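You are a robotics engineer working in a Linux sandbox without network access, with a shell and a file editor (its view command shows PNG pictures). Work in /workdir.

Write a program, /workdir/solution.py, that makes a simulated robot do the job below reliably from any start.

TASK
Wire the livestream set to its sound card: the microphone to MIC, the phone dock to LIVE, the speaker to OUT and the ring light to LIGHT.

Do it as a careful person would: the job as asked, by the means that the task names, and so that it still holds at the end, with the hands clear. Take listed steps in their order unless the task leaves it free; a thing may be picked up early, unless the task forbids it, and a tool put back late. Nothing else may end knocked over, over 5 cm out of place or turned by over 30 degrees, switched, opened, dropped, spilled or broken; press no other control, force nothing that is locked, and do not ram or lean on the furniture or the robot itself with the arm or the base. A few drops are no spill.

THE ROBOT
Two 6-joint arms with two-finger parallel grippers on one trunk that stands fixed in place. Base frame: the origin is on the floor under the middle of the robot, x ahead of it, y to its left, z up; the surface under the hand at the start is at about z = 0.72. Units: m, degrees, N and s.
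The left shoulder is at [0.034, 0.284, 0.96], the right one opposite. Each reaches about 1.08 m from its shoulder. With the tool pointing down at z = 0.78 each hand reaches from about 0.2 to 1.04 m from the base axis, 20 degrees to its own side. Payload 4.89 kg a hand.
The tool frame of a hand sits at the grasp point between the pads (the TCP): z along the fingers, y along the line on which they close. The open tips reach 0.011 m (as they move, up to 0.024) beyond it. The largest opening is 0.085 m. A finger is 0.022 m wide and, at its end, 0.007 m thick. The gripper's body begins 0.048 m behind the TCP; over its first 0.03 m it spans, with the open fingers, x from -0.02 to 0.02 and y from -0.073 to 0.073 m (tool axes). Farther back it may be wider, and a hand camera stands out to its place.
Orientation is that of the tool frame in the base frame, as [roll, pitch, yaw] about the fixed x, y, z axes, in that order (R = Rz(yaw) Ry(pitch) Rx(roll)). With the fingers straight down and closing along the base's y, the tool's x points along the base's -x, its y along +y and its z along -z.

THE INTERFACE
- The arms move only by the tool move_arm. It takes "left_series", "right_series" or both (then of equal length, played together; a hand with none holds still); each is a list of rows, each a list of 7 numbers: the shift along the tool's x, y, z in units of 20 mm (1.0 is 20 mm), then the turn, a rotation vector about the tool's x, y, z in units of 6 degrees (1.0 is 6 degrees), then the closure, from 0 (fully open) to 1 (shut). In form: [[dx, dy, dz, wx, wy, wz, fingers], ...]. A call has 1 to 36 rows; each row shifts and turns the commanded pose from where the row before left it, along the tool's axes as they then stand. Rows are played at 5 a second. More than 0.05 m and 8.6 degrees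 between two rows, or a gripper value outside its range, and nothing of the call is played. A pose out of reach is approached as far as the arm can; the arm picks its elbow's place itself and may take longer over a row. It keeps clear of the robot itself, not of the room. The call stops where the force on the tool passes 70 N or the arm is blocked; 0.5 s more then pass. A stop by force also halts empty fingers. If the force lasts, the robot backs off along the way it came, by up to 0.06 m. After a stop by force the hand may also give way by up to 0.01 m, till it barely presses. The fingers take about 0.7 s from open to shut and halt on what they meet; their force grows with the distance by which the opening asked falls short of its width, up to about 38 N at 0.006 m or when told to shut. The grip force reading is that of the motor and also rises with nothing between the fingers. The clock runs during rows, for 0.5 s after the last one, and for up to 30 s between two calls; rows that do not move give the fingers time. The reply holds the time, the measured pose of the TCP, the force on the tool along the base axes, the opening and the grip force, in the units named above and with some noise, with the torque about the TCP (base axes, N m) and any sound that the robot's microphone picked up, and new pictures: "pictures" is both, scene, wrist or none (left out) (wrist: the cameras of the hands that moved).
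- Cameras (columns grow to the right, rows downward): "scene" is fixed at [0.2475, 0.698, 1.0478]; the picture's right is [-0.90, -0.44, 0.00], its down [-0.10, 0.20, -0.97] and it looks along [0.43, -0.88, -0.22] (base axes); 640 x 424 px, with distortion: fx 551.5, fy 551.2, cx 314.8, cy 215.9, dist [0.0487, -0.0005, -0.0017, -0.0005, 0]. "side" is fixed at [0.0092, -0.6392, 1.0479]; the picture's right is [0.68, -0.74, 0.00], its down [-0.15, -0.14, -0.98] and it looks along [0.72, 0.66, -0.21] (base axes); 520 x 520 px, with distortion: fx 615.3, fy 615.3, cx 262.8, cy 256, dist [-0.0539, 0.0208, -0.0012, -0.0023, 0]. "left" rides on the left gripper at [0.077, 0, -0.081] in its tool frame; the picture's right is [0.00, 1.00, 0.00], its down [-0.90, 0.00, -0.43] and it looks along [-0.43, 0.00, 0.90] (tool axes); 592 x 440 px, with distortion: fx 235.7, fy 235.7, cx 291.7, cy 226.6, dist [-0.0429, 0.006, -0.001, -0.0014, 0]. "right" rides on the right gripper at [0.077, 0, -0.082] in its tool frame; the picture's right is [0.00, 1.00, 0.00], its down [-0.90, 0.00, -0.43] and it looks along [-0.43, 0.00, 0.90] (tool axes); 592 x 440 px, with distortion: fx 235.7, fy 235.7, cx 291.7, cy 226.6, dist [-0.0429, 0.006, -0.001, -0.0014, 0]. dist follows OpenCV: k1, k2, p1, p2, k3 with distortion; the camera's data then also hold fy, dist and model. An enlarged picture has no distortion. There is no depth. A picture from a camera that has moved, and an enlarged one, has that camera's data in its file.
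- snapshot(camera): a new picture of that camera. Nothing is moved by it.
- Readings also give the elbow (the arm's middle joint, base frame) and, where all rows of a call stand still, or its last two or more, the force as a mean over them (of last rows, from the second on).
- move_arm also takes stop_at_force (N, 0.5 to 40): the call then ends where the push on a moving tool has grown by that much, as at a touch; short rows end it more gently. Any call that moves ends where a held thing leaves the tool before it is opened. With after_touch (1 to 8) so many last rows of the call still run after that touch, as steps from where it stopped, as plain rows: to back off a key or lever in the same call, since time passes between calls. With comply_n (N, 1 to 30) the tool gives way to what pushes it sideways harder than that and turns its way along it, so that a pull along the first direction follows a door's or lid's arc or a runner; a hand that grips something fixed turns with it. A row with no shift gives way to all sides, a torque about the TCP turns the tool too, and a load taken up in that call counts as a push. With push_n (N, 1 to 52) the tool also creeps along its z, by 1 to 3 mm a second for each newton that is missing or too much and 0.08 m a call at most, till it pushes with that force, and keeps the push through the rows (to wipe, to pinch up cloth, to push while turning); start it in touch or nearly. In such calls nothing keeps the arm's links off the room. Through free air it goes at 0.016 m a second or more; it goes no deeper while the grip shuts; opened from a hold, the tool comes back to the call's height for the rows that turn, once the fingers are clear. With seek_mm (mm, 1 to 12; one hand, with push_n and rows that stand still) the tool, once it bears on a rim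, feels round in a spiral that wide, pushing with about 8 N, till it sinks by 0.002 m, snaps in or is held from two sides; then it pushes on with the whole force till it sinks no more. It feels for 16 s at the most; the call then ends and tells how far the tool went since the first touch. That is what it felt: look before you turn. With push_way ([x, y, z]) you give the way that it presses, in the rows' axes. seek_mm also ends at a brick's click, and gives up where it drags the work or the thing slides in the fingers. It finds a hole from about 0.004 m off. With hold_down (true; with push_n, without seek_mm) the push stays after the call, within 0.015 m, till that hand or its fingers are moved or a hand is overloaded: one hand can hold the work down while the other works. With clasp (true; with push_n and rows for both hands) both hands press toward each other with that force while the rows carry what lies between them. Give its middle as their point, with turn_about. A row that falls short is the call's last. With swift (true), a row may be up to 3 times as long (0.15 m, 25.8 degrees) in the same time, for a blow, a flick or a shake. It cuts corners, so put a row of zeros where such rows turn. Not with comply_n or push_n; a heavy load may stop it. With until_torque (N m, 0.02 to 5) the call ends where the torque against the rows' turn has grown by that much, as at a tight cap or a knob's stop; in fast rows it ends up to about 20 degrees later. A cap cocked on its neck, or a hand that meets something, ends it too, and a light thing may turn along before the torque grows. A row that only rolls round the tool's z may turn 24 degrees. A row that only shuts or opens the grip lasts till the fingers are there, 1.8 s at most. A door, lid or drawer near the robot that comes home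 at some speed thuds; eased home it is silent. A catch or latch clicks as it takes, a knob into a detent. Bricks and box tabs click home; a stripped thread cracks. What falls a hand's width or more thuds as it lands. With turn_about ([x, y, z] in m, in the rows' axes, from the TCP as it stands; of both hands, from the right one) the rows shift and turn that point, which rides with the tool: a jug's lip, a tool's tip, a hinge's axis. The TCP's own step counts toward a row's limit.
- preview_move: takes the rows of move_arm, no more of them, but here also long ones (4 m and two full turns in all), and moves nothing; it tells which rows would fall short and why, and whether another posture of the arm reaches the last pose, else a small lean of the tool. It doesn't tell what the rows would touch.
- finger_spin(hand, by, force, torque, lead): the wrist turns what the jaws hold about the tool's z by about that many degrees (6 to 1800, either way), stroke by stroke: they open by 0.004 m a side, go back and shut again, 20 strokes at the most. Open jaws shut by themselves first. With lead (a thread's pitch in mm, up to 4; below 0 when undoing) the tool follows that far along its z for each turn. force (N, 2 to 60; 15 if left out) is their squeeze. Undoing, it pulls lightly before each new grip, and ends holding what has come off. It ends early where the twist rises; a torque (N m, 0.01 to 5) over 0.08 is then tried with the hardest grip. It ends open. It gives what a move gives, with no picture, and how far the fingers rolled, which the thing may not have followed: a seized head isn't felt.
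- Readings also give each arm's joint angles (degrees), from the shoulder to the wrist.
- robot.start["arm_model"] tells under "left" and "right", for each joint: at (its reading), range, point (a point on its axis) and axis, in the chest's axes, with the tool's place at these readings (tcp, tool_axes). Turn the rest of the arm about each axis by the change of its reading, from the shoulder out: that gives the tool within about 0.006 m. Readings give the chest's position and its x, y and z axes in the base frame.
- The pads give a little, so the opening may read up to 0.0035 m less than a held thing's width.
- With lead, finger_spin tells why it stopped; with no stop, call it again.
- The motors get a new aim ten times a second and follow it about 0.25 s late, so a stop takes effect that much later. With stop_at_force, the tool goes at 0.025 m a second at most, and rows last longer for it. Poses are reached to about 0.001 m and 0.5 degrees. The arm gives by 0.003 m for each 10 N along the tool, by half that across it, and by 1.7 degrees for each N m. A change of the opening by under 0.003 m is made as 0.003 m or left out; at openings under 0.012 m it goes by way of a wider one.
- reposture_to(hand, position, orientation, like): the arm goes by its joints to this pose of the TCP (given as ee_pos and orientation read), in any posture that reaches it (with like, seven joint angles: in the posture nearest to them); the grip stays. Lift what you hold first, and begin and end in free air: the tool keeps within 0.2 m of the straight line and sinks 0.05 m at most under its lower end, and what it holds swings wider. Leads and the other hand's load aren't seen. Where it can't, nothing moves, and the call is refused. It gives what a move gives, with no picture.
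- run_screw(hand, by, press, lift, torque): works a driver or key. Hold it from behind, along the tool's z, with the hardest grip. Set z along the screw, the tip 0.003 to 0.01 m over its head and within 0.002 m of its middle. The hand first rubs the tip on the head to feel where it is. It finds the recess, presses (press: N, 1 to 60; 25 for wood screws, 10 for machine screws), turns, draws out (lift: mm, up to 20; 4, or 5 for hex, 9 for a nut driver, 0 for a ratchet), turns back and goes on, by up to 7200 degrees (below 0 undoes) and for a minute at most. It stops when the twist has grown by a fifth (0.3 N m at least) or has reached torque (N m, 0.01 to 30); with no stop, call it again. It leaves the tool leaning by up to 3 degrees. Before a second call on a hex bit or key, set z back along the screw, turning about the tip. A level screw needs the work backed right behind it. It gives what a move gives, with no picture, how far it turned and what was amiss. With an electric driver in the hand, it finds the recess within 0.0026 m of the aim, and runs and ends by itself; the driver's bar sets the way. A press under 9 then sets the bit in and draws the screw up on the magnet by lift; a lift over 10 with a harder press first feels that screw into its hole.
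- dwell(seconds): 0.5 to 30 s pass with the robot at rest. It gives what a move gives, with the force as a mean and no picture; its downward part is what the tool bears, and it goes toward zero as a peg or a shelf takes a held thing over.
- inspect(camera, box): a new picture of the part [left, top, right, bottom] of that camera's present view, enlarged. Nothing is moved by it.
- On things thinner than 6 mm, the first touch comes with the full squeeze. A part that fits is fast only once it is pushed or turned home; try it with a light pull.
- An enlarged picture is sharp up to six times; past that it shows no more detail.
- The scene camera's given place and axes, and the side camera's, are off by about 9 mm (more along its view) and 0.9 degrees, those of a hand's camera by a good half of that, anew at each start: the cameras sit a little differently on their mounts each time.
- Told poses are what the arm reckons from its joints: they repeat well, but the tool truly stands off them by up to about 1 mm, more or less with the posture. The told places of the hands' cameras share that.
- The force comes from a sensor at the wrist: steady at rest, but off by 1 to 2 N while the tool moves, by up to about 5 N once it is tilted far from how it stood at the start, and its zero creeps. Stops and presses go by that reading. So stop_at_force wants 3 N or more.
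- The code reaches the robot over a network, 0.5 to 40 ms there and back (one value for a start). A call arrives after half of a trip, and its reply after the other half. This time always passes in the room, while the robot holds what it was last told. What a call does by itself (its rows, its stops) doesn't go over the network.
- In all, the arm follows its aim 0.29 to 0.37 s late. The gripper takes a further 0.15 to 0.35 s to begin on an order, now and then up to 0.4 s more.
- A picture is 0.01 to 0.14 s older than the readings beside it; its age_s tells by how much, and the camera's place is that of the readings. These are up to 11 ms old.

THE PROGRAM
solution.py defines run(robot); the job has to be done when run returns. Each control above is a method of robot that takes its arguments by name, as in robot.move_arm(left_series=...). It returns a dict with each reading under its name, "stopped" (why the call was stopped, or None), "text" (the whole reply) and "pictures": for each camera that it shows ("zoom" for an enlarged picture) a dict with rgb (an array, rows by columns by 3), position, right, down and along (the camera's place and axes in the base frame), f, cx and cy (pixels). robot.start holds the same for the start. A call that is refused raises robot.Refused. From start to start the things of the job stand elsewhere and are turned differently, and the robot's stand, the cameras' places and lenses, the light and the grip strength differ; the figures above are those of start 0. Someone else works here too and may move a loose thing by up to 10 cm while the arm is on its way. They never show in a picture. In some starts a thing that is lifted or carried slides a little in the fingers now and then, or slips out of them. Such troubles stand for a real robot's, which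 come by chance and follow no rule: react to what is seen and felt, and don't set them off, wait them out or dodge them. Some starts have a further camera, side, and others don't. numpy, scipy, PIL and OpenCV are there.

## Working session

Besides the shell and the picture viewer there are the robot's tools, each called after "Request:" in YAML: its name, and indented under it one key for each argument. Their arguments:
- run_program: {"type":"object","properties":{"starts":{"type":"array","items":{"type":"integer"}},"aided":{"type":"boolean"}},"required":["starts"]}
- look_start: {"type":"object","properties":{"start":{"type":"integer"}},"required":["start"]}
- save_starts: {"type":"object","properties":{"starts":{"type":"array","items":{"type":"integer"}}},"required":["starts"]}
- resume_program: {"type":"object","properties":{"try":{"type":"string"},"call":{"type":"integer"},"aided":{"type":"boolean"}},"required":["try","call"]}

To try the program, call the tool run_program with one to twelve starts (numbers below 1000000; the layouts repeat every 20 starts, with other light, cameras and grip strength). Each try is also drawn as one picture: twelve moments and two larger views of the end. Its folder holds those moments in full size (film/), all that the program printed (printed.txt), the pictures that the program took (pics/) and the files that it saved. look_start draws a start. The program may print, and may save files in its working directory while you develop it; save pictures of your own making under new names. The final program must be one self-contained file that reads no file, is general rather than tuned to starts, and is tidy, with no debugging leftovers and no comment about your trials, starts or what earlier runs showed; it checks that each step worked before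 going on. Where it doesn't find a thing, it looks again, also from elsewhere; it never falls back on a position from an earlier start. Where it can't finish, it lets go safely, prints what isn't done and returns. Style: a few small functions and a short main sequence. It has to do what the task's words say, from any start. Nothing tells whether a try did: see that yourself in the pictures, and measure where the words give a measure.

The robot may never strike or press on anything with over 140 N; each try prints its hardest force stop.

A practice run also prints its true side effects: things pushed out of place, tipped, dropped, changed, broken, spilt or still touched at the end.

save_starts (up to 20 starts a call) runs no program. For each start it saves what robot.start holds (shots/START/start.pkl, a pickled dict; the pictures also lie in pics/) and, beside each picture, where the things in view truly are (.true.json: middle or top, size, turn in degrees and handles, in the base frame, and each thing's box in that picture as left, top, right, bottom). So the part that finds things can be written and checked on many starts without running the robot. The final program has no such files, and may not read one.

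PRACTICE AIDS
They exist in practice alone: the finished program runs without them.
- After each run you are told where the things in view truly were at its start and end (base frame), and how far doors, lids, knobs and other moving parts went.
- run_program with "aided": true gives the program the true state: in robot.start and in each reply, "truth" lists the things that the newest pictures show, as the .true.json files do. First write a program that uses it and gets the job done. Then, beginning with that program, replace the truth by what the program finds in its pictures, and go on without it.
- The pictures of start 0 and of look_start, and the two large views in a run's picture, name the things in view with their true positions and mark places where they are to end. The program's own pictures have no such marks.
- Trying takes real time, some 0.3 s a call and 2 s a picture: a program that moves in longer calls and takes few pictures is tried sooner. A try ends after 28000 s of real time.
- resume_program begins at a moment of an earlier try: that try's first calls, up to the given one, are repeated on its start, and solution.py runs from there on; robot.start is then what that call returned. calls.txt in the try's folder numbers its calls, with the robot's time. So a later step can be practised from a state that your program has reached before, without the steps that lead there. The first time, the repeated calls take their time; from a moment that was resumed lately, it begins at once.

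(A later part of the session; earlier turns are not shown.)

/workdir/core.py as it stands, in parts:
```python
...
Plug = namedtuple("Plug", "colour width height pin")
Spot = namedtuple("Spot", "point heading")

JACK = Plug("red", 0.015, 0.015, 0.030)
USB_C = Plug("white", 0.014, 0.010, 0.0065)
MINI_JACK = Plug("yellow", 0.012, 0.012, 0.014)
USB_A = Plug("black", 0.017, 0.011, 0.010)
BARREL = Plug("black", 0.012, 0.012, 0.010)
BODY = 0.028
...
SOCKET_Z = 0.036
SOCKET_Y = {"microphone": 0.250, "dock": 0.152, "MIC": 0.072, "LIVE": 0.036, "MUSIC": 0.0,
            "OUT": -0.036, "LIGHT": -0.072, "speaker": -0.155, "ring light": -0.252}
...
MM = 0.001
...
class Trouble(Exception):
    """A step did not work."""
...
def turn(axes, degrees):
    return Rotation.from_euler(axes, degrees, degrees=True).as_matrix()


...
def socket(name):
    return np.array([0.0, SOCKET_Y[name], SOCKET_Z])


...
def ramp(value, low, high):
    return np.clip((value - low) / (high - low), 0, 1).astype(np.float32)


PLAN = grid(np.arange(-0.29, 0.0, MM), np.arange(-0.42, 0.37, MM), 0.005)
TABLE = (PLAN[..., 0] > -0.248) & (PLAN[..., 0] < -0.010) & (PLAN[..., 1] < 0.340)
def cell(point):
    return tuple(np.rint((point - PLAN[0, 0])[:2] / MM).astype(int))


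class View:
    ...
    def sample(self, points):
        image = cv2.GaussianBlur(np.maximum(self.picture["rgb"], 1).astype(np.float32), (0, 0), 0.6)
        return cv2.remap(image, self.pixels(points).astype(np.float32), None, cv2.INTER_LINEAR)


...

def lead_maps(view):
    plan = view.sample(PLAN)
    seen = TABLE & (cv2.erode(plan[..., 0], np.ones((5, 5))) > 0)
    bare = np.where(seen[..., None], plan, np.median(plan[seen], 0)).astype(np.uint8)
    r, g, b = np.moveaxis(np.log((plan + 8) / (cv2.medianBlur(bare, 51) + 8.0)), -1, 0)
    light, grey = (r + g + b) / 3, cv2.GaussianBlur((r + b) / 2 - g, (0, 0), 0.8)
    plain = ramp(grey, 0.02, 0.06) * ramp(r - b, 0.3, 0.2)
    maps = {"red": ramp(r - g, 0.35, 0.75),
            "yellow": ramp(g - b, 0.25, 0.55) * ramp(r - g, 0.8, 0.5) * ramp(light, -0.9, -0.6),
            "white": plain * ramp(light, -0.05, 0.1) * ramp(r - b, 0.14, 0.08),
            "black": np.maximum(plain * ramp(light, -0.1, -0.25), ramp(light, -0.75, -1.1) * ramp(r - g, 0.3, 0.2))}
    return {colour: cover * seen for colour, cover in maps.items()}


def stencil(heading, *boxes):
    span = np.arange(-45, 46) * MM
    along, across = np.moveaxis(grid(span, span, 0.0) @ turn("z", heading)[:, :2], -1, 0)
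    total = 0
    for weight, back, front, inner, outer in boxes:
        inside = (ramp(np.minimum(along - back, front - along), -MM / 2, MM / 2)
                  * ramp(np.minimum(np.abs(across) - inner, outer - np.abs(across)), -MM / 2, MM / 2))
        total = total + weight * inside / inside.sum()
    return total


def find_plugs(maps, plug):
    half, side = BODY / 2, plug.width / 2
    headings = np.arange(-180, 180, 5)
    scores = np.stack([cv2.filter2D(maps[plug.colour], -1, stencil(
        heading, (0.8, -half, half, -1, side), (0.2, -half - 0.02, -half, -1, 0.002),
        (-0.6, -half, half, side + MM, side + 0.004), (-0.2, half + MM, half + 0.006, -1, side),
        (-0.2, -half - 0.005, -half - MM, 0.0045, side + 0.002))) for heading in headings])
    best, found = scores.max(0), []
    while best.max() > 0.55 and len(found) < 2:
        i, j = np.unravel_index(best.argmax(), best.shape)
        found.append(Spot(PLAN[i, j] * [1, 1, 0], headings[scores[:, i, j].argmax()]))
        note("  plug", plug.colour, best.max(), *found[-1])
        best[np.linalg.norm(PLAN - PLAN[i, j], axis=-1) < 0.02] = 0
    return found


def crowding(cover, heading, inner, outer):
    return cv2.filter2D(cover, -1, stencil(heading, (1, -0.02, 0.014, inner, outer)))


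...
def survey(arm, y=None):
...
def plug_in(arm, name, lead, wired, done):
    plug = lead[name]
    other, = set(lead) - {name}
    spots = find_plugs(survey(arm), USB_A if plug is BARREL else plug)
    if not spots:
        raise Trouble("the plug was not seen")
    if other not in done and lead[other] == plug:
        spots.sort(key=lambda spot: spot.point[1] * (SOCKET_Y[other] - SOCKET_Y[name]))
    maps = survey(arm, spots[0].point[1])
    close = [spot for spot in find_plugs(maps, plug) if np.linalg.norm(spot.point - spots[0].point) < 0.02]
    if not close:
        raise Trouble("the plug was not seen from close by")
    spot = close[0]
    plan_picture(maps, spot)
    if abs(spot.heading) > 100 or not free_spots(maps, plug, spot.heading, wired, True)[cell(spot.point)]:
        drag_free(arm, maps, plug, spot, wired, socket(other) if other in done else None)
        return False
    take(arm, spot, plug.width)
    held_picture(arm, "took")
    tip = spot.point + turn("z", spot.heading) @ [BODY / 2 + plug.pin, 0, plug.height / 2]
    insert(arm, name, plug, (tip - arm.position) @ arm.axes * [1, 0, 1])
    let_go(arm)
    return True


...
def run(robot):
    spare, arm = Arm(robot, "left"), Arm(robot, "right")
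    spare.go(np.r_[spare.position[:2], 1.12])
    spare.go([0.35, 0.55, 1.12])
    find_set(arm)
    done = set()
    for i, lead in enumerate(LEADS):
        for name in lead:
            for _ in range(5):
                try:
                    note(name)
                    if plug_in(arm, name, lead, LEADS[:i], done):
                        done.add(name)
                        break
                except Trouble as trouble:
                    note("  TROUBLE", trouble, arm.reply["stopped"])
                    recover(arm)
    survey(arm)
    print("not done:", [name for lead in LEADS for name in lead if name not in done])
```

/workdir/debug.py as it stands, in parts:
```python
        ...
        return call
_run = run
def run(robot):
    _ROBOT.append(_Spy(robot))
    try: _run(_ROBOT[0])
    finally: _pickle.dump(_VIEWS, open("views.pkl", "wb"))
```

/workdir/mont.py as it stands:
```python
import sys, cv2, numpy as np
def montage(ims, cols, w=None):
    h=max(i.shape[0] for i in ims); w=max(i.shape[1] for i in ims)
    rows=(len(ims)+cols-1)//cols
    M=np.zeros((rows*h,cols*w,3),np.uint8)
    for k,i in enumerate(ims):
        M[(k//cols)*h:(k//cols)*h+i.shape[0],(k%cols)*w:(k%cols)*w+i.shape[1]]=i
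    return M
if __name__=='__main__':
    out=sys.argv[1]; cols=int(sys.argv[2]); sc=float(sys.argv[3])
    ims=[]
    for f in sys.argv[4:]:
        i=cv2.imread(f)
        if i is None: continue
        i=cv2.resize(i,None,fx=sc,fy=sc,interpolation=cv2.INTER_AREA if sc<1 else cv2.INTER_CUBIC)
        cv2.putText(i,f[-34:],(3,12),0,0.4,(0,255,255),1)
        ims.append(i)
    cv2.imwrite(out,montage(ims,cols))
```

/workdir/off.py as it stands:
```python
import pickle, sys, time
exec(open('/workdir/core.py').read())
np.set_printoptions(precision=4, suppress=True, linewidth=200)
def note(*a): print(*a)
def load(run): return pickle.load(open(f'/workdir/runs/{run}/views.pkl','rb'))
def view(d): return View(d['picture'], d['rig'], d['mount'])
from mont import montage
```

View /workdir/v/m.png

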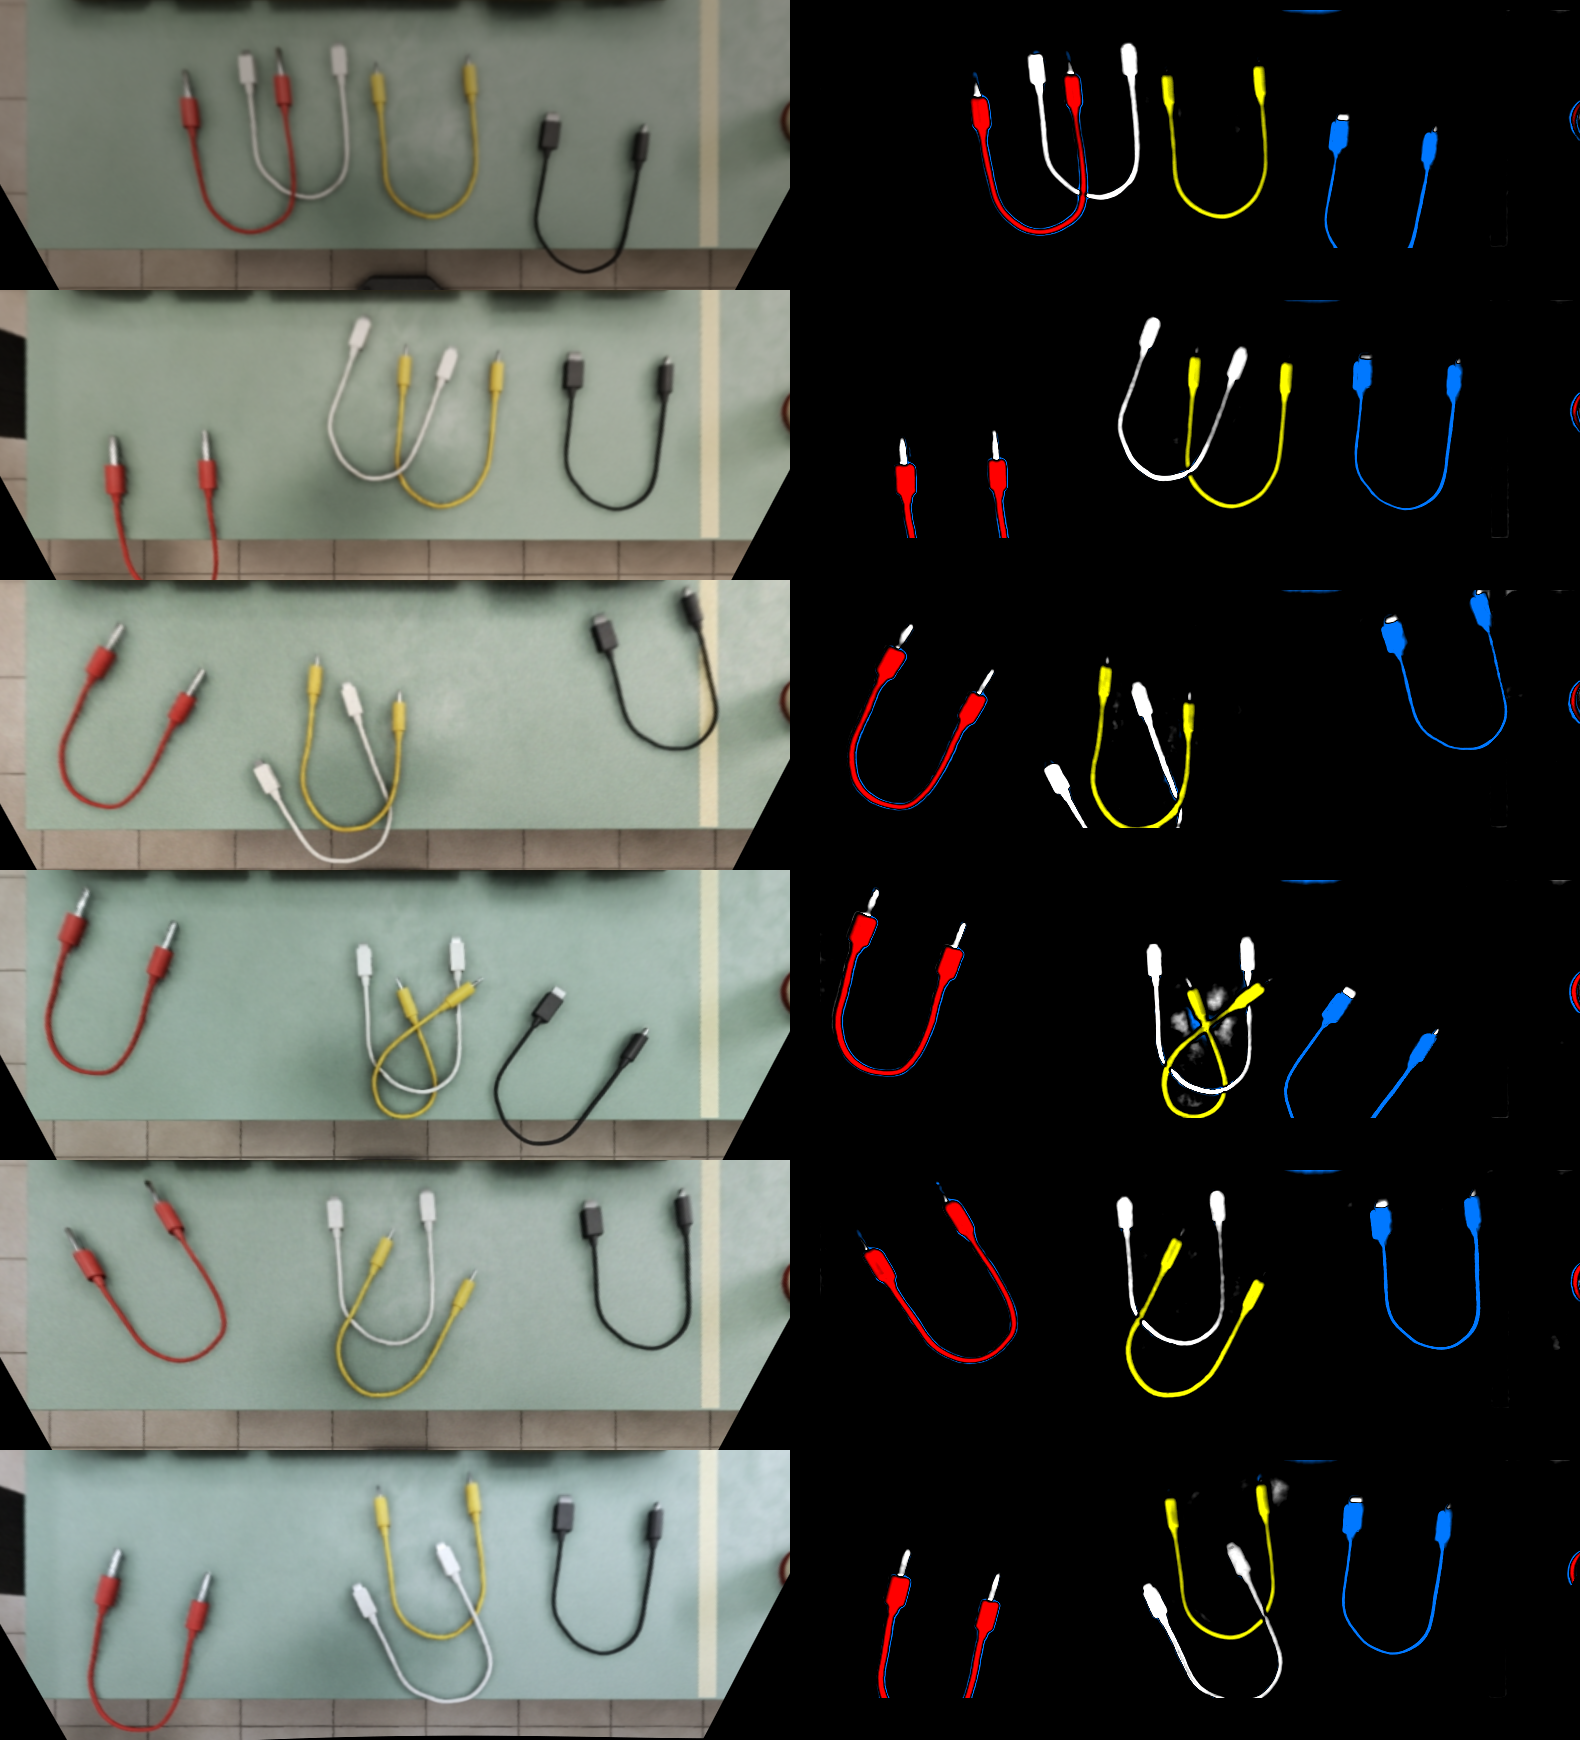

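```bash
cd /workdir && cat > ev.py <<'E'
exec(open('off.py').read())
import glob, os
from multiprocessing import Pool
def note(*a): pass
def true_plugs(d):
    out=[]
    for t in d['truth'] or []:
        if t['name'].endswith('plug'):
            c=(np.array(t['centre'])-np.r_[d['rig'][:2],0.72])@turn('z',d['rig'][3])
            kind={'red':JACK,'white':USB_C,'yellow':MINI_JACK}.get(t['name'].split()[0]) or (USB_A if max(sorted(t['size'])[:2])>0.015 else BARREL)
            out.append((kind,c,(t['yaw']+90-d['rig'][3]+180)%360-180,t['tilt']))
    return out
NAME={JACK:'red',USB_C:'white',MINI_JACK:'yellow',USB_A:'usba',BARREL:'barrel'}
def stats(job):
    run,k=job; d=load(run)[k]; v=view(d)
    plan=v.sample(PLAN); seen = TABLE & (cv2.erode(plan[..., 0], np.ones((5, 5))) > 0)
    table=np.median(plan[seen],0)
    off=np.log((plan+8)/(table+8)); 
    bare = np.where((seen&(np.ptp(off,axis=-1)<0.12))[..., None], plan, table).astype(np.uint8)
    r, g, b = np.moveaxis(np.log((plan + 8) / (cv2.medianBlur(bare, 51) + 8.0)), -1, 0)
    light, grey = (r + g + b) / 3, cv2.GaussianBlur((r + b) / 2 - g, (0, 0), 0.8)
    out=[]
    for kind,c,h,_ in true_plugs(d):
        i,j=cell(c)
        if kind in (USB_C,USB_A) and c[2]<0.012 and 0<i<285 and 3<j<785 and seen[i-3:i+4,j-3:j+4].all():
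            out.append((run,k,NAME[kind],*[round(float(np.median(x[i-3:i+4,j-3:j+4])),2) for x in (light,grey,r-b,r)], table.round()))
    return out
if __name__=='__main__':
    jobs=[]
    for s in (21,22,23,24,25,26,27,29,30):
        n=len(load(f'011_start{s}')); jobs+=[(f'011_start{s}',k) for k in (n-6,n-4,n-2)]
    for o in Pool(8).map(stats,jobs):
        for l in o[:1]+o[2:]: print(*l)
E
nproc; python3 ev.py
```

```text
2
011_start21 13 white 0.39 0.09 0.02 0.43 [112. 119. 106.]
011_start21 13 usba -0.63 0.08 0.05 -0.58 [112. 119. 106.]
011_start21 15 white 0.39 0.09 0.02 0.43 [111. 119. 104.]
011_start21 17 usba -0.77 0.12 0.08 -0.7 [102. 109.  97.]
011_start22 12 white 0.32 0.08 0.06 0.38 [167. 189. 179.]
011_start22 12 usba -0.41 0.11 0.04 -0.36 [167. 189. 179.]
011_start22 14 white 0.29 0.07 0.06 0.34 [144. 164. 154.]
011_start22 16 white 0.32 0.08 0.06 0.38 [165. 187. 178.]
011_start23 13 white 0.36 0.07 0.01 0.39 [149. 159. 141.]
011_start23 13 usba -0.65 0.07 0.05 -0.59 [149. 159. 141.]
011_start23 15 white 0.34 0.07 0.01 0.37 [139. 148. 132.]
011_start23 17 white 0.42 0.1 0.01 0.46 [144. 154. 136.]
011_start23 17 usba -0.43 0.08 0.06 -0.37 [144. 154. 136.]
011_start24 13 white 0.35 0.09 0.04 0.4 [154. 175. 162.]
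011_start24 13 usba -0.65 0.08 0.04 -0.6 [154. 175. 162.]
011_start24 15 white 0.35 0.08 0.03 0.4 [139. 160. 145.]
011_start24 17 usba -0.66 0.11 0.06 -0.6 [154. 176. 162.]
011_start25 12 white 0.38 0.09 0.05 0.43 [161. 174. 158.]
011_start25 12 usba -0.45 0.09 0.05 -0.4 [161. 174. 158.]
011_start25 14 white 0.5 0.11 0.06 0.57 [147. 160. 143.]
011_start25 16 usba -0.42 0.09 0.04 -0.37 [153. 167. 151.]
011_start26 12 white 0.34 0.08 0.03 0.39 [149. 170. 157.]
011_start26 12 usba -0.66 0.09 0.05 -0.61 [149. 170. 157.]
011_start26 14 white 0.35 0.08 0.03 0.39 [127. 148. 134.]
011_start26 16 white 0.36 0.09 0.04 0.41 [145. 167. 154.]
011_start26 16 usba -0.81 0.11 0.06 -0.74 [145. 167. 154.]
011_start27 12 white 0.33 0.08 0.03 0.37 [151. 168. 157.]
011_start27 12 usba -0.49 0.08 0.04 -0.44 [151. 168. 157.]
011_start27 14 white 0.31 0.07 0.03 0.35 [135. 152. 140.]
011_start27 16 white 0.36 0.08 0.04 0.41 [156. 174. 162.]
011_start29 13 white 0.41 0.08 0.07 0.47 [156. 178. 175.]
011_start29 13 usba -0.53 0.08 0.04 -0.49 [156. 178. 175.]
011_start29 15 white 0.34 0.08 0.06 0.4 [143. 163. 159.]
011_start29 17 white 0.3 0.07 0.06 0.36 [150. 172. 168.]
011_start30 12 white 0.36 0.08 0.04 0.41 [137. 154. 140.]
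011_start30 12 usba -0.62 0.08 0.05 -0.57 [137. 154. 140.]
011_start30 14 white 0.39 0.08 0.04 0.44 [135. 153. 137.]
011_start30 16 white 0.43 0.1 0.04 0.48 [130. 147. 133.]
011_start30 16 usba -0.6 0.1 0.06 -0.53 [130. 147. 133.]
```

```bash
cd /workdir && python3 - <<'E'
s=open('core.py').read()
a=s.index("def lead_maps(view):"); b=s.index("def stencil(")
s=s[:a]+'''def lead_maps(view):
    plan = view.sample(PLAN)
    seen = TABLE & (cv2.erode(plan[..., 0], np.ones((5, 5))) > 0)
    table = np.median(plan[seen], 0)
    alike = seen & (np.ptp(np.log((plan + 8) / (table + 8)), axis=-1) < 0.12)
    bare = cv2.medianBlur(np.where(alike[..., None], plan, table).astype(np.uint8), 51)
    r, g, b = np.moveaxis(np.log((plan + 8) / (bare + 8.0)), -1, 0)
    light, grey = (r + g + b) / 3, cv2.GaussianBlur((r + b) / 2 - g, (0, 0), 0.8)
    maps = {"red": ramp(r - g, 0.35, 0.75),
            "yellow": ramp(g - b, 0.25, 0.55) * ramp(r - g, 0.8, 0.5) * ramp(light, -0.9, -0.6),
            "white": ramp(light, 0.04, 0.16) * ramp(grey, 0.015, 0.04) * ramp(r - b, 0.18, 0.12),
            "black": np.maximum(ramp(light, -0.1, -0.25) * ramp(grey, 0.02, 0.06), ramp(light, -0.75, -1.1))}
    maps["black"] *= 1 - cv2.dilate(maps["red"] + maps["yellow"], np.ones((5, 5))).clip(0, 1)
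    return {colour: cover * seen for colour, cover in maps.items()}


'''+s[b:]
s=s.replace('Spot = namedtuple("Spot", "point heading")','Spot = namedtuple("Spot", "point heading score", defaults=[0])')
s=s.replace('headings[scores[:, i, j].argmax()]))','headings[scores[:, i, j].argmax()], best.max()))')
s=s.replace('''note("  plug", plug.colour, best.max(), *found[-1])''','''note("  plug", plug.colour, *found[-1])''')
open('core.py','w').write(s)
E
cat > ev2.py <<'E'
exec(open('ev.py').read().split("def stats")[0])
def job(j):
    run,k=j; d=load(run)[k]; v=view(d); m=lead_maps(v); T=true_plugs(d); out=[]
    zoom='dist' not in d['picture']
    for kind in NAME:
        for sp in find_plugs(m,kind):
            near=min(T,key=lambda t:np.linalg.norm((t[1]-sp.point)[:2])+(t[0].colour!=kind.colour))
            e=(sp.point-near[1])@turn('z',sp.heading)*1000
            out.append((run,k,zoom,NAME[kind],NAME[near[0]],float(sp.score),e[0],e[1],(sp.heading-near[2]+90)%180-90, sp.point[0],sp.point[1], sp.heading))
    return out
if __name__=='__main__':
    jobs=[]
    for s in (21,22,23,24,25,26,27,29,30):
        n=len(load(f'011_start{s}')); jobs+=[(f'011_start{s}',k) for k in range(n-6,n)]
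    R=sum(Pool(2).map(job,jobs),[])
    pickle.dump(R,open('ev2.pkl','wb'))
    for zoom in (False,True):
        for key in sorted({r[3:5] for r in R}):
            A=np.array([r[5:9] for r in R if r[2]==zoom and r[3:5]==key and np.hypot(r[6],r[7])<14])
            if len(A): print(zoom,key,len(A),'score',A[:,0].min().round(2),np.median(A[:,0]).round(2),A[:,0].max().round(2),'ax',np.percentile(A[:,1],[0,50,100]).round(1),'lat',np.percentile(A[:,2],[0,50,100]).round(1),'head',np.percentile(A[:,3],[0,50,100]).round(0))
    print([r for r in R if np.hypot(r[6],r[7])>=14 or abs(r[-1])>90])
E
time python3 ev2.py
```

```text
False ('barrel', 'barrel') 9 score 0.6 0.84 0.86 ax [-5.6 -4.8 -2.5] lat [-0.9  0.1  2.5] head [-4. -1.  3.]
False ('barrel', 'usba') 9 score 0.56 0.6 0.64 ax [-6.5 -4.3 -3. ] lat [0.7 2.3 5.2] head [1. 3. 8.]
False ('red', 'red') 4 score 0.8 0.87 0.91 ax [-13.4 -11.9 -10.8] lat [0.4 1.5 1.9] head [-1. -1. -1.]
False ('usba', 'barrel') 9 score 0.73 0.78 0.85 ax [-5.7 -3.8 -2.9] lat [-1.8  0.9  3.4] head [-2.  2.  4.]
False ('usba', 'usba') 9 score 0.77 0.86 0.9 ax [-5.5 -3.9 -2.4] lat [-1.1  0.1  2.4] head [-3. -2.  2.]
False ('white', 'white') 18 score 0.83 0.91 0.97 ax [-1.8 -0.7  1.5] lat [-2.4  0.   1.7] head [-2.  1.  5.]
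False ('yellow', 'yellow') 18 score 0.79 0.85 0.92 ax [-8.1 -6.9 -5.1] lat [-1.1 -0.4  1.8] head [-2.  1.  1.]
True ('barrel', 'barrel') 18 score 0.69 0.88 0.94 ax [-5.2 -3.8 -2.4] lat [-1.9 -0.4  1.5] head [-2. -0.  3.]
True ('barrel', 'usba') 26 score 0.55 0.63 0.81 ax [-6.5 -4.6 -2.9] lat [-4.2  0.6  5. ] head [-8.  2.  8.]
True ('red', 'red') 13 score 0.87 0.94 0.98 ax [-13.8 -13.3 -11.4] lat [-1.3  0.7  1.8] head [-1. -1.  1.]
True ('usba', 'barrel') 18 score 0.65 0.7 0.82 ax [-6.  -3.6 -2.5] lat [-2.4  1.1  2.5] head [-4.  2.  4.]
True ('usba', 'usba') 27 score 0.64 0.88 0.95 ax [-5.3 -4.2 -2.9] lat [-1.  -0.7  1.8] head [-3.  0.  3.]
True ('white', 'white') 56 score 0.71 0.91 0.97 ax [-2.8 -0.8  3.6] lat [-4.2 -0.5  3.1] head [-8.  0.  6.]
True ('yellow', 'yellow') 57 score 0.66 0.93 0.97 ax [-8.4 -5.9  0.2] lat [-2.1 -0.2  2.1] head [-6.  0.  1.]
[('011_start22', 12, False, 'red', 'red', 0.9264272451400757, np.float64(-15.878918286294196), np.float64(1.0538731598831215), np.float64(1.0519631864035546), np.float64(-0.15499999999999986), np.float64(0.16500000000000054), np.int64(-25)), ('011_start22', 12, False, 'red', 'red', 0.8124291300773621, np.float64(-16.38465061259097), np.float64(1.9624895148726025), np.float64(2.0519631864035546), np.float64(-0.11399999999999982), np.float64(0.2480000000000006), np.int64(-25)), ('011_start22', 13, True, 'red', 'red', 0.9637315273284912, np.float64(-14.549992237516847), np.float64(0.5701836345871694), np.float64(1.0519631864035546), np.float64(-0.15399999999999986), np.float64(0.16400000000000053), np.int64(-25)), ('011_start22', 13, True, 'red', 'red', 0.9591942429542542, np.float64(-15.05572456381362), np.float64(1.4787999895766515), np.float64(2.0519631864035546), np.float64(-0.11299999999999982), np.float64(0.2470000000000006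), np.int64(-25)), ('011_start22', 14, True, 'red', 'red', 0.9616265296936035, np.float64(-14.972610499257545), np.float64(1.4764914216238203), np.float64(1.0519631864035546), np.float64(-0.15399999999999986), np.float64(0.16500000000000054), np.int64(-25)), ('011_start22', 14, True, 'red', 'red', 0.9176465272903442, np.float64(-15.90096108729502), np.float64(3.291415563649953), np.float64(2.0519631864035546), np.float64(-0.11299999999999982), np.float64(0.2490000000000006), np.int64(-25)), ('011_start23', 13, False, 'red', 'red', 0.9140795469284058, np.float64(-16.068973174393047), np.float64(1.794092813719796), np.float64(2.0458927243823837), np.float64(-0.1859999999999999), np.float64(0.16200000000000053), np.int64(5)), ('011_start23', 13, False, 'red', 'red', 0.7442872524261475, np.float64(-16.142730909999063), np.float64(1.7965552109346279), np.float64(2.0458927243823837), np.float64(-0.1909999999999999), np.float64(0.2540000000000006), np.int64(5)), ('011_start23', 14, True, 'red', 'red', 0.9592860341072083, np.float64(-15.233691954654976), np.float64(0.7132047700952232), np.float64(2.0458927243823837), np.float64(-0.1899999999999999), np.float64(0.2530000000000006), np.int64(5)), ('011_start23', 14, True, 'red', 'red', 0.9561720490455627, np.float64(-16.15612891714071), np.float64(0.7978981156280494), np.float64(2.0458927243823837), np.float64(-0.1859999999999999), np.float64(0.16100000000000053), np.int64(5)), ('011_start23', 15, True, 'red', 'red', 0.958591639995575, np.float64(-16.068973174393047), np.float64(1.794092813719796), np.float64(2.0458927243823837), np.float64(-0.1859999999999999), np.float64(0.16200000000000053), np.int64(5)), ('011_start24', 13, False, 'red', 'red', 0.8344473242759705, np.float64(-14.502762819791933), np.float64(1.4810882849833151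), np.float64(0.9905042784391469), np.float64(-0.0939999999999998), np.float64(0.2240000000000006), np.int64(-10)), ('011_start24', 13, False, 'red', 'red', 0.6617338061332703, np.float64(-16.234513766582417), np.float64(-1.2711304424174967), np.float64(-4.009495721560853), np.float64(-0.07799999999999979), np.float64(0.31300000000000067), np.int64(-15)), ('011_start24', 14, True, 'red', 'red', 0.9606060981750488, np.float64(-14.487555529847429), np.float64(1.4807418065003175), np.float64(0.9905042784391469), np.float64(-0.07599999999999979), np.float64(0.31400000000000067), np.int64(-10)), ('011_start25', 12, False, 'red', 'red', 0.9004546999931335, np.float64(-16.266549021321783), np.float64(1.4334300298074563), np.float64(-0.9339027033237244), np.float64(-0.12899999999999984), np.float64(0.18700000000000055), np.int64(-30)), ('011_start25', 12, False, 'red', 'red', 0.7566543817520142, np.float64(-17.372430853286392), np.float64(3.1643550055719856), np.float64(-0.9339027033237244), np.float64(-0.0839999999999998), np.float64(0.2690000000000006), np.int64(-30)), ('011_start25', 13, True, 'red', 'red', 0.9752568006515503, np.float64(-14.140380045717512), np.float64(1.566278794218668), np.float64(-0.9339027033237244), np.float64(-0.0819999999999998), np.float64(0.2660000000000006), np.int64(-30)), ('011_start25', 14, True, 'red', 'red', 0.9638181328773499, np.float64(-14.034498213752906), np.float64(1.5674046260230179), np.float64(-0.9339027033237244), np.float64(-0.12699999999999984), np.float64(0.18600000000000055), np.int64(-30)), ('011_start25', 14, True, 'red', 'red', 0.7910615801811218, np.float64(-14.640380045717512), np.float64(2.4323041980031075), np.float64(-0.9339027033237244), np.float64(-0.0819999999999998), np.float64(0.2670000000000006), np.int64(-30)), ('011_start26',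 12, False, 'red', 'red', 0.8252371549606323, np.float64(-15.87596065062206), np.float64(2.7760499346209384), np.float64(0.9797782301480709), np.float64(-0.0939999999999998), np.float64(0.21000000000000058), np.int64(-20)), ('011_start26', 12, False, 'red', 'red', 0.6477169394493103, np.float64(-16.508755514374954), np.float64(0.05515661517465765), np.float64(-4.020221769851929), np.float64(-0.06199999999999978), np.float64(0.29500000000000065), np.int64(-25)), ('011_start26', 13, True, 'red', 'red', 0.9502224326133728, np.float64(-14.56174225817838), np.float64(2.177819862947865), np.float64(0.9797782301480709), np.float64(-0.059999999999999776), np.float64(0.29500000000000065), np.int64(-20)), ('011_start26', 13, True, 'red', 'red', 0.943273663520813, np.float64(-14.252227743184811), np.float64(1.2386848363747893), np.float64(0.9797782301480709), np.float64(-0.0929999999999998), np.float64(0.20800000000000057), np.int64(-20)), ('011_start26', 14, True, 'red', 'red', 0.939374566078186, np.float64(-14.59424788651048), np.float64(2.1783774571606984), np.float64(0.9797782301480709), np.float64(-0.0929999999999998), np.float64(0.20900000000000057), np.int64(-20)), ('011_start29', 13, False, 'red', 'red', 0.9197798371315002, np.float64(-14.063712285231224), np.float64(0.6463078466263164), np.float64(0.07779033725051931), np.float64(-0.16599999999999987), np.float64(0.17200000000000054), np.int64(-15)), ('011_start29', 13, False, 'red', 'red', 0.7592617869377136, np.float64(-15.671115628665722), np.float64(2.3199759429509816), np.float64(0.07779033725051931), np.float64(-0.14299999999999985), np.float64(0.2620000000000006), np.int64(-15)), ('011_start29', 14, True, 'red', 'red', 0.9789819717407227, np.float64(-14.187551712171611), np.float64(0.6469433354753646), np.float64(0.07779033725051931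), np.float64(-0.14199999999999985), np.float64(0.2600000000000006), np.int64(-15)), ('011_start30', 12, False, 'red', 'red', 0.931692361831665, np.float64(-15.289077964238661), np.float64(0.5460383230580261), np.float64(2.059445335431434), np.float64(-0.13399999999999984), np.float64(0.06800000000000045), np.int64(-5)), ('011_start30', 12, False, 'red', 'red', 0.8930729031562805, np.float64(-15.373632534622574), np.float64(-0.7926548763565789), np.float64(-2.940554664568566), np.float64(-0.12199999999999983), np.float64(0.15900000000000053), np.int64(-10)), ('011_start30', 13, True, 'red', 'red', 0.9464313983917236, np.float64(-14.300865205053778), np.float64(-0.3587771783024877), np.float64(2.059445335431434), np.float64(-0.12099999999999983), np.float64(0.15800000000000053), np.int64(-5)), ('011_start30', 13, True, 'red', 'red', 0.932992160320282, np.float64(-14.118571780651598), np.float64(-1.3591953303778086), np.float64(2.059445335431434), np.float64(-0.13299999999999984), np.float64(0.06600000000000045), np.int64(-5)), ('011_start30', 14, True, 'red', 'red', 0.9559443593025208, np.float64(-14.205727523399256), np.float64(-0.36300063228606205), np.float64(2.059445335431434), np.float64(-0.13299999999999984), np.float64(0.06700000000000045), np.int64(-5)), ('011_start30', 14, True, 'red', 'red', 0.9555506110191345, np.float64(-14.388020947801438), np.float64(0.6374175197892589), np.float64(2.059445335431434), np.float64(-0.12099999999999983), np.float64(0.15900000000000053), np.int64(-5)), ('011_start30', 15, True, 'red', 'red', 0.9451274871826172, np.float64(-14.292883266146914), np.float64(0.6331940658056845), np.float64(2.059445335431434), np.float64(-0.13299999999999984), np.float64(0.06800000000000045), np.int64(-5))]
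real	1m32.918s
user	2m49.182s
sys	0m8.147s
```

```bash
cd /workdir && python3 - <<'E'
s=open('core.py').read()
a=s.index("def find_plugs(maps, plug):"); b=s.index("def crowding(")
s=s[:a]+'''def plug_stencil(plug, heading):
    half, side = BODY / 2, plug.width / 2
    return stencil(heading, (0.8, -half, half, -1, side), (0.2, -half - 0.02, -half, -1, 0.002),
                   (-0.6, -half, half, side + MM, side + 0.004), (-0.2, half + MM, half + 0.006, -1, side),
                   (-0.2, -half - 0.005, -half - MM, 0.0045, side + 0.002))


def find_plugs(maps, plug):
    headings = np.arange(-180, 180, 5)
    scores = np.stack([cv2.filter2D(maps[plug.colour], -1, plug_stencil(plug, heading)) for heading in headings])
    best, found = scores.max(0), []
    while best.max() > 0.55 and len(found) < 3:
        i, j = np.unravel_index(best.argmax(), best.shape)
        found.append(Spot(PLAN[i, j] * [1, 1, 0], headings[scores[:, i, j].argmax()], best.max()))
        note("  plug", plug.colour, *found[-1])
        best[np.linalg.norm(PLAN - PLAN[i, j], axis=-1) < 0.02] = 0
    return found


def choose_plug(maps, lead, name, done):
    plug = lead[name]
    other, = set(lead) - {name}
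    spots = find_plugs(maps, plug)
    if other in done:
        spots = [spot for spot in spots if np.linalg.norm((spot.point - socket(other))[:2] + [0.02, 0]) > 0.03][:1]
    if not spots:
        raise Trouble("the plug was not seen")
    if lead[other] == plug:
        return min(spots[:2], key=lambda spot: spot.point[1] * (SOCKET_Y[other] - SOCKET_Y[name]))
    rival = [cv2.filter2D(maps[plug.colour], -1, plug_stencil(lead[other], spot.heading))[cell(spot.point)] for spot in spots]
    return spots[np.argmax([spot.score - r for spot, r in zip(spots[:2], rival)])]


'''+s[b:]
a=s.index("    other, = set(lead) - {name}\n    spots = find_plugs(survey(arm)"); b=s.index("    if not close:")
s=s[:a]+'''    other, = set(lead) - {name}
    rough = choose_plug(survey(arm), lead, name, done)
    maps = survey(arm, rough.point[1])
    close = [spot for spot in find_plugs(maps, plug) if np.linalg.norm(spot.point - rough.point) < 0.02]
'''+s[b:]
s=s.replace("for _ in range(5):","for _ in range(6):")
open('core.py','w').write(s)

d=open('debug.py').read()
d=d.replace('''    finally: _pickle''','''    finally:
        _verdict(); _pickle''')
d=d.replace('''_run = run''','''def _verdict():
    d = _VIEWS[-1]; out = []
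    for t in d["truth"] or []:
        if t["name"].endswith("plug"):
            c = (np.array(t["centre"]) - np.r_[d["rig"][:2], 0.72]) @ turn("z", d["rig"][3])
            name = min(SOCKET_Y, key=lambda n: abs(SOCKET_Y[n] - c[1]))
            ok = abs(SOCKET_Y[name] - c[1]) < 0.003 and abs(c[2] - SOCKET_Z) < 0.003
            out.append(f"{t['name'][0]}:{name}({c[0]*1000:.0f})" if ok else f"{t['name'][0]}:LOOSE{(c*1000).round().astype(int)}")
    note("VERDICT", *out)
_run = run''')
open('debug.py','w').write(d)
E
cat core.py debug.py > solution.py
```

```text
(no output)
```

Request:
run_program:
  starts: [21,23,25,26,28,29]
  aided: true

```text
start 21: the program ran to its end; ended at 411 s after 241 calls; force stops 1, the hardest at 92 N; side effects: none; picture: runs/012_start21/film.png
truly, at the start (base frame, m): red lead middle [0.505, 0.16, 0.725]; red plug middle [0.592, 0.219, 0.727], turned -84.0 degrees; red plug middle [0.614, 0.127, 0.727], turned -84.0 degrees; white lead middle [0.541, 0.108, 0.723]; white plug middle [0.623, 0.162, 0.725], turned -85.0 degrees; white plug middle [0.632, 0.07, 0.725], turned -85.0 degrees; yellow lead middle [0.522, -0.022, 0.723]; yellow plug middle [0.608, 0.032, 0.726], turned -85.0 degrees; yellow plug middle [0.617, -0.06, 0.726], turned -85.0 degrees; black lead middle [0.466, -0.175, 0.723]; black plug middle [0.56, -0.141, 0.725], turned -97.0 degrees; black plug middle [0.548, -0.232, 0.726], turned -97.0 degrees; shadow drum middle [0.57, -0.405, 0.759], turned -90.0 degrees; phin leaflet middle [0.884, 0.04, 0.853], turned 90.0 degrees
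truly, at the end (base frame, m): red lead middle [0.605, 0.201, 0.746]; red plug middle [0.693, 0.29, 0.756], turned -90.0 degrees; red plug middle [0.693, 0.112, 0.756], turned -90.0 degrees; white lead middle [0.595, 0.135, 0.748]; white plug middle [0.681, 0.192, 0.756], turned -90.0 degrees; white plug middle [0.68, 0.076, 0.757], turned -91.0 degrees; yellow lead middle [0.597, -0.059, 0.744]; yellow plug middle [0.685, 0.004, 0.756], turned -90.0 degrees; yellow plug middle [0.685, -0.115, 0.756], turned -90.0 degrees; black lead middle [0.604, -0.123, 0.75]; black plug middle [0.682, -0.033, 0.756], turned -87.0 degrees; black plug middle [0.682, -0.212, 0.757], turned -91.0 degrees; phin leaflet middle [0.884, 0.04, 0.853], turned 90.0 degrees
not done: []

start 23: the program ran to its end; ended at 612 s after 349 calls; force stops 0; side effects: none; picture: runs/012_start23/film.png
truly, at the start (base frame, m): red lead middle [0.409, -0.229, 0.719]; red plug middle [0.357, -0.133, 0.727], turned 3.0 degrees; red plug middle [0.449, -0.128, 0.727], turned 3.0 degrees; white lead middle [0.615, -0.099, 0.724]; white plug middle [0.601, -0.001, 0.725], turned -20.0 degrees; white plug middle [0.688, -0.032, 0.725], turned -20.0 degrees; yellow lead middle [0.684, -0.127, 0.723]; yellow plug middle [0.645, -0.034, 0.726], turned -4.0 degrees; yellow plug middle [0.737, -0.04, 0.726], turned -4.0 degrees; black lead middle [0.855, -0.13, 0.723]; black plug middle [0.813, -0.039, 0.725], turned -3.0 degrees; black plug middle [0.905, -0.044, 0.726], turned -3.0 degrees; phin leaflet middle [0.61, 0.234, 0.853], turned -180.0 degrees; gold phin cup middle [0.455, 0.405, 0.75], turned -180.0 degrees
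truly, at the end (base frame, m): red lead middle [0.449, -0.044, 0.745]; red plug middle [0.36, 0.043, 0.756], turned 0.0 degrees; red plug middle [0.538, 0.043, 0.756], turned 0.0 degrees; white lead middle [0.516, -0.054, 0.746]; white plug middle [0.459, 0.031, 0.756], turned 2.0 degrees; white plug middle [0.574, 0.031, 0.757], turned 0.0 degrees; yellow lead middle [0.705, -0.053, 0.745]; yellow plug middle [0.646, 0.035, 0.756], turned 0.0 degrees; yellow plug middle [0.765, 0.035, 0.756], turned 0.0 degrees; black lead middle [0.813, -0.091, 0.733]; black plug middle [0.678, -0.11, 0.725], turned 79.0 degrees; black plug middle [0.862, 0.033, 0.756], turned 0.0 degrees; phin leaflet middle [0.61, 0.234, 0.853], turned -180.0 degrees; blue phin lid middle [0.34, 0.39, 0.737], turned -180.0 degrees; gold phin cup middle [0.455, 0.405, 0.75], turned -180.0 degrees
not done: ['LIGHT']

start 25: the program ran to its end; ended at 574 s after 321 calls; force stops 0; side effects: none; picture: runs/012_start25/film.png
truly, at the start (base frame, m): red lead middle [0.562, 0.256, 0.723]; red plug middle [0.671, 0.248, 0.727], turned -119.0 degrees; red plug middle [0.626, 0.168, 0.727], turned -119.0 degrees; white lead middle [0.507, 0.011, 0.722]; white plug middle [0.545, 0.093, 0.725], turned -62.0 degrees; white plug middle [0.622, 0.008, 0.725], turned -72.0 degrees; yellow lead middle [0.539, 0.014, 0.724]; yellow plug middle [0.647, 0.043, 0.726], turned -96.0 degrees; yellow plug middle [0.611, -0.04, 0.726], turned -91.0 degrees; black lead middle [0.618, -0.315, 0.723]; black plug middle [0.688, -0.244, 0.725], turned -73.0 degrees; black plug middle [0.716, -0.332, 0.726], turned -72.0 degrees; shadow drum middle [0.62, -0.455, 0.759], turned -90.0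 degrees
truly, at the end (base frame, m): red lead middle [0.656, 0.151, 0.744]; red plug middle [0.743, 0.24, 0.756], turned -90.0 degrees; red plug middle [0.743, 0.062, 0.756], turned -90.0 degrees; white lead middle [0.646, 0.082, 0.743]; white plug middle [0.731, 0.141, 0.756], turned -87.0 degrees; white plug middle [0.731, 0.026, 0.755], turned -89.0 degrees; yellow lead middle [0.646, -0.105, 0.745]; yellow plug middle [0.734, -0.046, 0.756], turned -90.0 degrees; yellow plug middle [0.735, -0.165, 0.756], turned -90.0 degrees; black lead middle [0.609, -0.213, 0.735]; black plug middle [0.588, -0.078, 0.725], turned -10.0 degrees; black plug middle [0.732, -0.262, 0.757], turned -90.0 degrees; phin leaflet middle [0.934, -0.01, 0.853], turned 90.0 degrees
not done: ['LIGHT']

start 26: the program ran to its end; ended at 583 s after 361 calls; force stops 0; side effects: none; picture: runs/012_start26/film.png
truly, at the start (base frame, m): red lead middle [0.586, 0.27, 0.723]; red plug middle [0.695, 0.278, 0.727], turned -111.0 degrees; red plug middle [0.662, 0.192, 0.727], turned -111.0 degrees; white lead middle [0.567, -0.056, 0.724]; white plug middle [0.652, -0.005, 0.725], turned -87.0 degrees; white plug middle [0.657, -0.097, 0.725], turned -88.0 degrees; yellow lead middle [0.545, -0.05, 0.726]; yellow plug middle [0.615, -0.045, 0.726], turned 112.0 degrees; yellow plug middle [0.619, -0.104, 0.732], turned 36.0 degrees; black lead middle [0.513, -0.186, 0.723]; black plug middle [0.607, -0.19, 0.725], turned -126.0 degrees; black plug middle [0.568, -0.277, 0.726], turned -124.0 degrees; shadow drum middle [0.62, -0.455, 0.759], turned -90.0 degrees; green lantern roof middle [0.755, -0.555, 0.741], turned -90.0 degrees; electric candle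 middle [0.575, -0.54, 0.762], turned -90.0 degrees; sweets tray leaflet middle [0.934, -0.45, 0.853], turned 90.0 degrees
truly, at the end (base frame, m): red lead middle [0.656, 0.151, 0.743]; red plug middle [0.743, 0.24, 0.756], turned -90.0 degrees; red plug middle [0.743, 0.062, 0.756], turned -90.0 degrees; white lead middle [0.646, 0.08, 0.744]; white plug middle [0.731, 0.141, 0.756], turned -86.0 degrees; white plug middle [0.731, 0.027, 0.756], turned -93.0 degrees; yellow lead middle [0.572, 0.028, 0.734]; yellow plug middle [0.547, -0.042, 0.726], turned 6.0 degrees; yellow plug middle [0.522, -0.049, 0.727], turned -52.0 degrees; black lead middle [0.655, -0.172, 0.749]; black plug middle [0.732, -0.082, 0.756], turned -89.0 degrees; black plug middle [0.733, -0.262, 0.756], turned -90.0 degrees; phin leaflet middle [0.934, -0.01, 0.853], turned 90.0 degrees
not done: ['speaker', 'OUT']

start 28: the program ran to its end; ended at 465 s after 258 calls; force stops 0; side effects: none; picture: runs/012_start28/film.png
truly, at the start (base frame, m): red lead middle [0.539, 0.215, 0.723]; red plug middle [0.639, 0.258, 0.727], turned -92.0 degrees; red plug middle [0.636, 0.166, 0.727], turned -92.0 degrees; white lead middle [0.609, 0.019, 0.723]; white plug middle [0.693, 0.063, 0.725], turned -87.0 degrees; white plug middle [0.698, -0.029, 0.725], turned -87.0 degrees; yellow lead middle [0.519, -0.034, 0.723]; yellow plug middle [0.588, 0.042, 0.726], turned -69.0 degrees; yellow plug middle [0.621, -0.044, 0.726], turned -69.0 degrees; black lead middle [0.586, -0.16, 0.723]; black plug middle [0.678, -0.12, 0.725], turned -94.0 degrees; black plug middle [0.672, -0.211, 0.726], turned -94.0 degrees; shadow drum middle [0.62, -0.455, 0.759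], turned -90.0 degrees; electric candle middle [0.575, -0.54, 0.762], turned -90.0 degrees
truly, at the end (base frame, m): red lead middle [0.655, 0.151, 0.746]; red plug middle [0.743, 0.24, 0.756], turned -90.0 degrees; red plug middle [0.743, 0.062, 0.756], turned -90.0 degrees; white lead middle [0.645, 0.088, 0.747]; white plug middle [0.731, 0.141, 0.756], turned -87.0 degrees; white plug middle [0.73, 0.026, 0.757], turned -91.0 degrees; yellow lead middle [0.647, -0.106, 0.743]; yellow plug middle [0.735, -0.046, 0.756], turned -90.0 degrees; yellow plug middle [0.735, -0.165, 0.756], turned -90.0 degrees; black lead middle [0.656, -0.168, 0.747]; black plug middle [0.732, -0.082, 0.756], turned -88.0 degrees; black plug middle [0.733, -0.262, 0.756], turned -90.0 degrees; phin leaflet middle [0.934, -0.01, 0.853], turned 90.0 degrees
not done: []

start 29: the program ran to its end; ended at 1078 s after 593 calls; force stops 0; side effects: live black a on the floor; live black b on the floor; picture: runs/012_start29/film.png
truly, at the start (base frame, m): red lead middle [0.374, -0.193, 0.723]; red plug middle [0.356, -0.086, 0.727], turned -15.0 degrees; red plug middle [0.444, -0.11, 0.727], turned -15.0 degrees; white lead middle [0.685, -0.166, 0.724]; white plug middle [0.605, -0.109, 0.725], turned 26.0 degrees; white plug middle [0.688, -0.067, 0.725], turned 26.0 degrees; yellow lead middle [0.681, -0.098, 0.723]; yellow plug middle [0.622, -0.015, 0.726], turned 9.0 degrees; yellow plug middle [0.713, -0.002, 0.726], turned 9.0 degrees; black lead middle [0.844, -0.114, 0.723]; black plug middle [0.805, -0.022, 0.725], turned -5.0 degrees; black plug middle [0.896, -0.029, 0.726], turned -4.0 degrees; phin leaflet middle [0.61, 0.234,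 0.853], turned -180.0 degrees; gold phin cup middle [0.455, 0.405, 0.75], turned -180.0 degrees; blue phin lid middle [0.34, 0.39, 0.737], turned -180.0 degrees
truly, at the end (base frame, m): red lead middle [0.453, -0.043, 0.743]; red plug middle [0.36, 0.043, 0.756], turned 0.0 degrees; red plug middle [0.538, 0.043, 0.756], turned 0.0 degrees; white lead middle [0.513, -0.054, 0.743]; white plug middle [0.458, 0.03, 0.755], turned 0.0 degrees; white plug middle [0.574, 0.03, 0.757], turned 1.0 degrees; yellow lead middle [0.714, -0.105, 0.733]; yellow plug middle [0.583, -0.176, 0.726], turned 94.0 degrees; yellow plug middle [0.765, 0.035, 0.756], turned -1.0 degrees; black lead middle [0.562, -0.338, 0.003]; black plug middle [0.488, -0.295, 0.005], turned 20.0 degrees; black plug middle [0.548, -0.23, 0.006], turned 30.0 degrees; phin leaflet middle [0.61, 0.234, 0.853], turned -180.0 degrees; blue phin lid middle [0.34, 0.39, 0.737], turned -180.0 degrees; gold phin cup middle [0.455, 0.405, 0.75], turned -180.0 degrees
not done: ['OUT', 'LIGHT', 'ring light']
```

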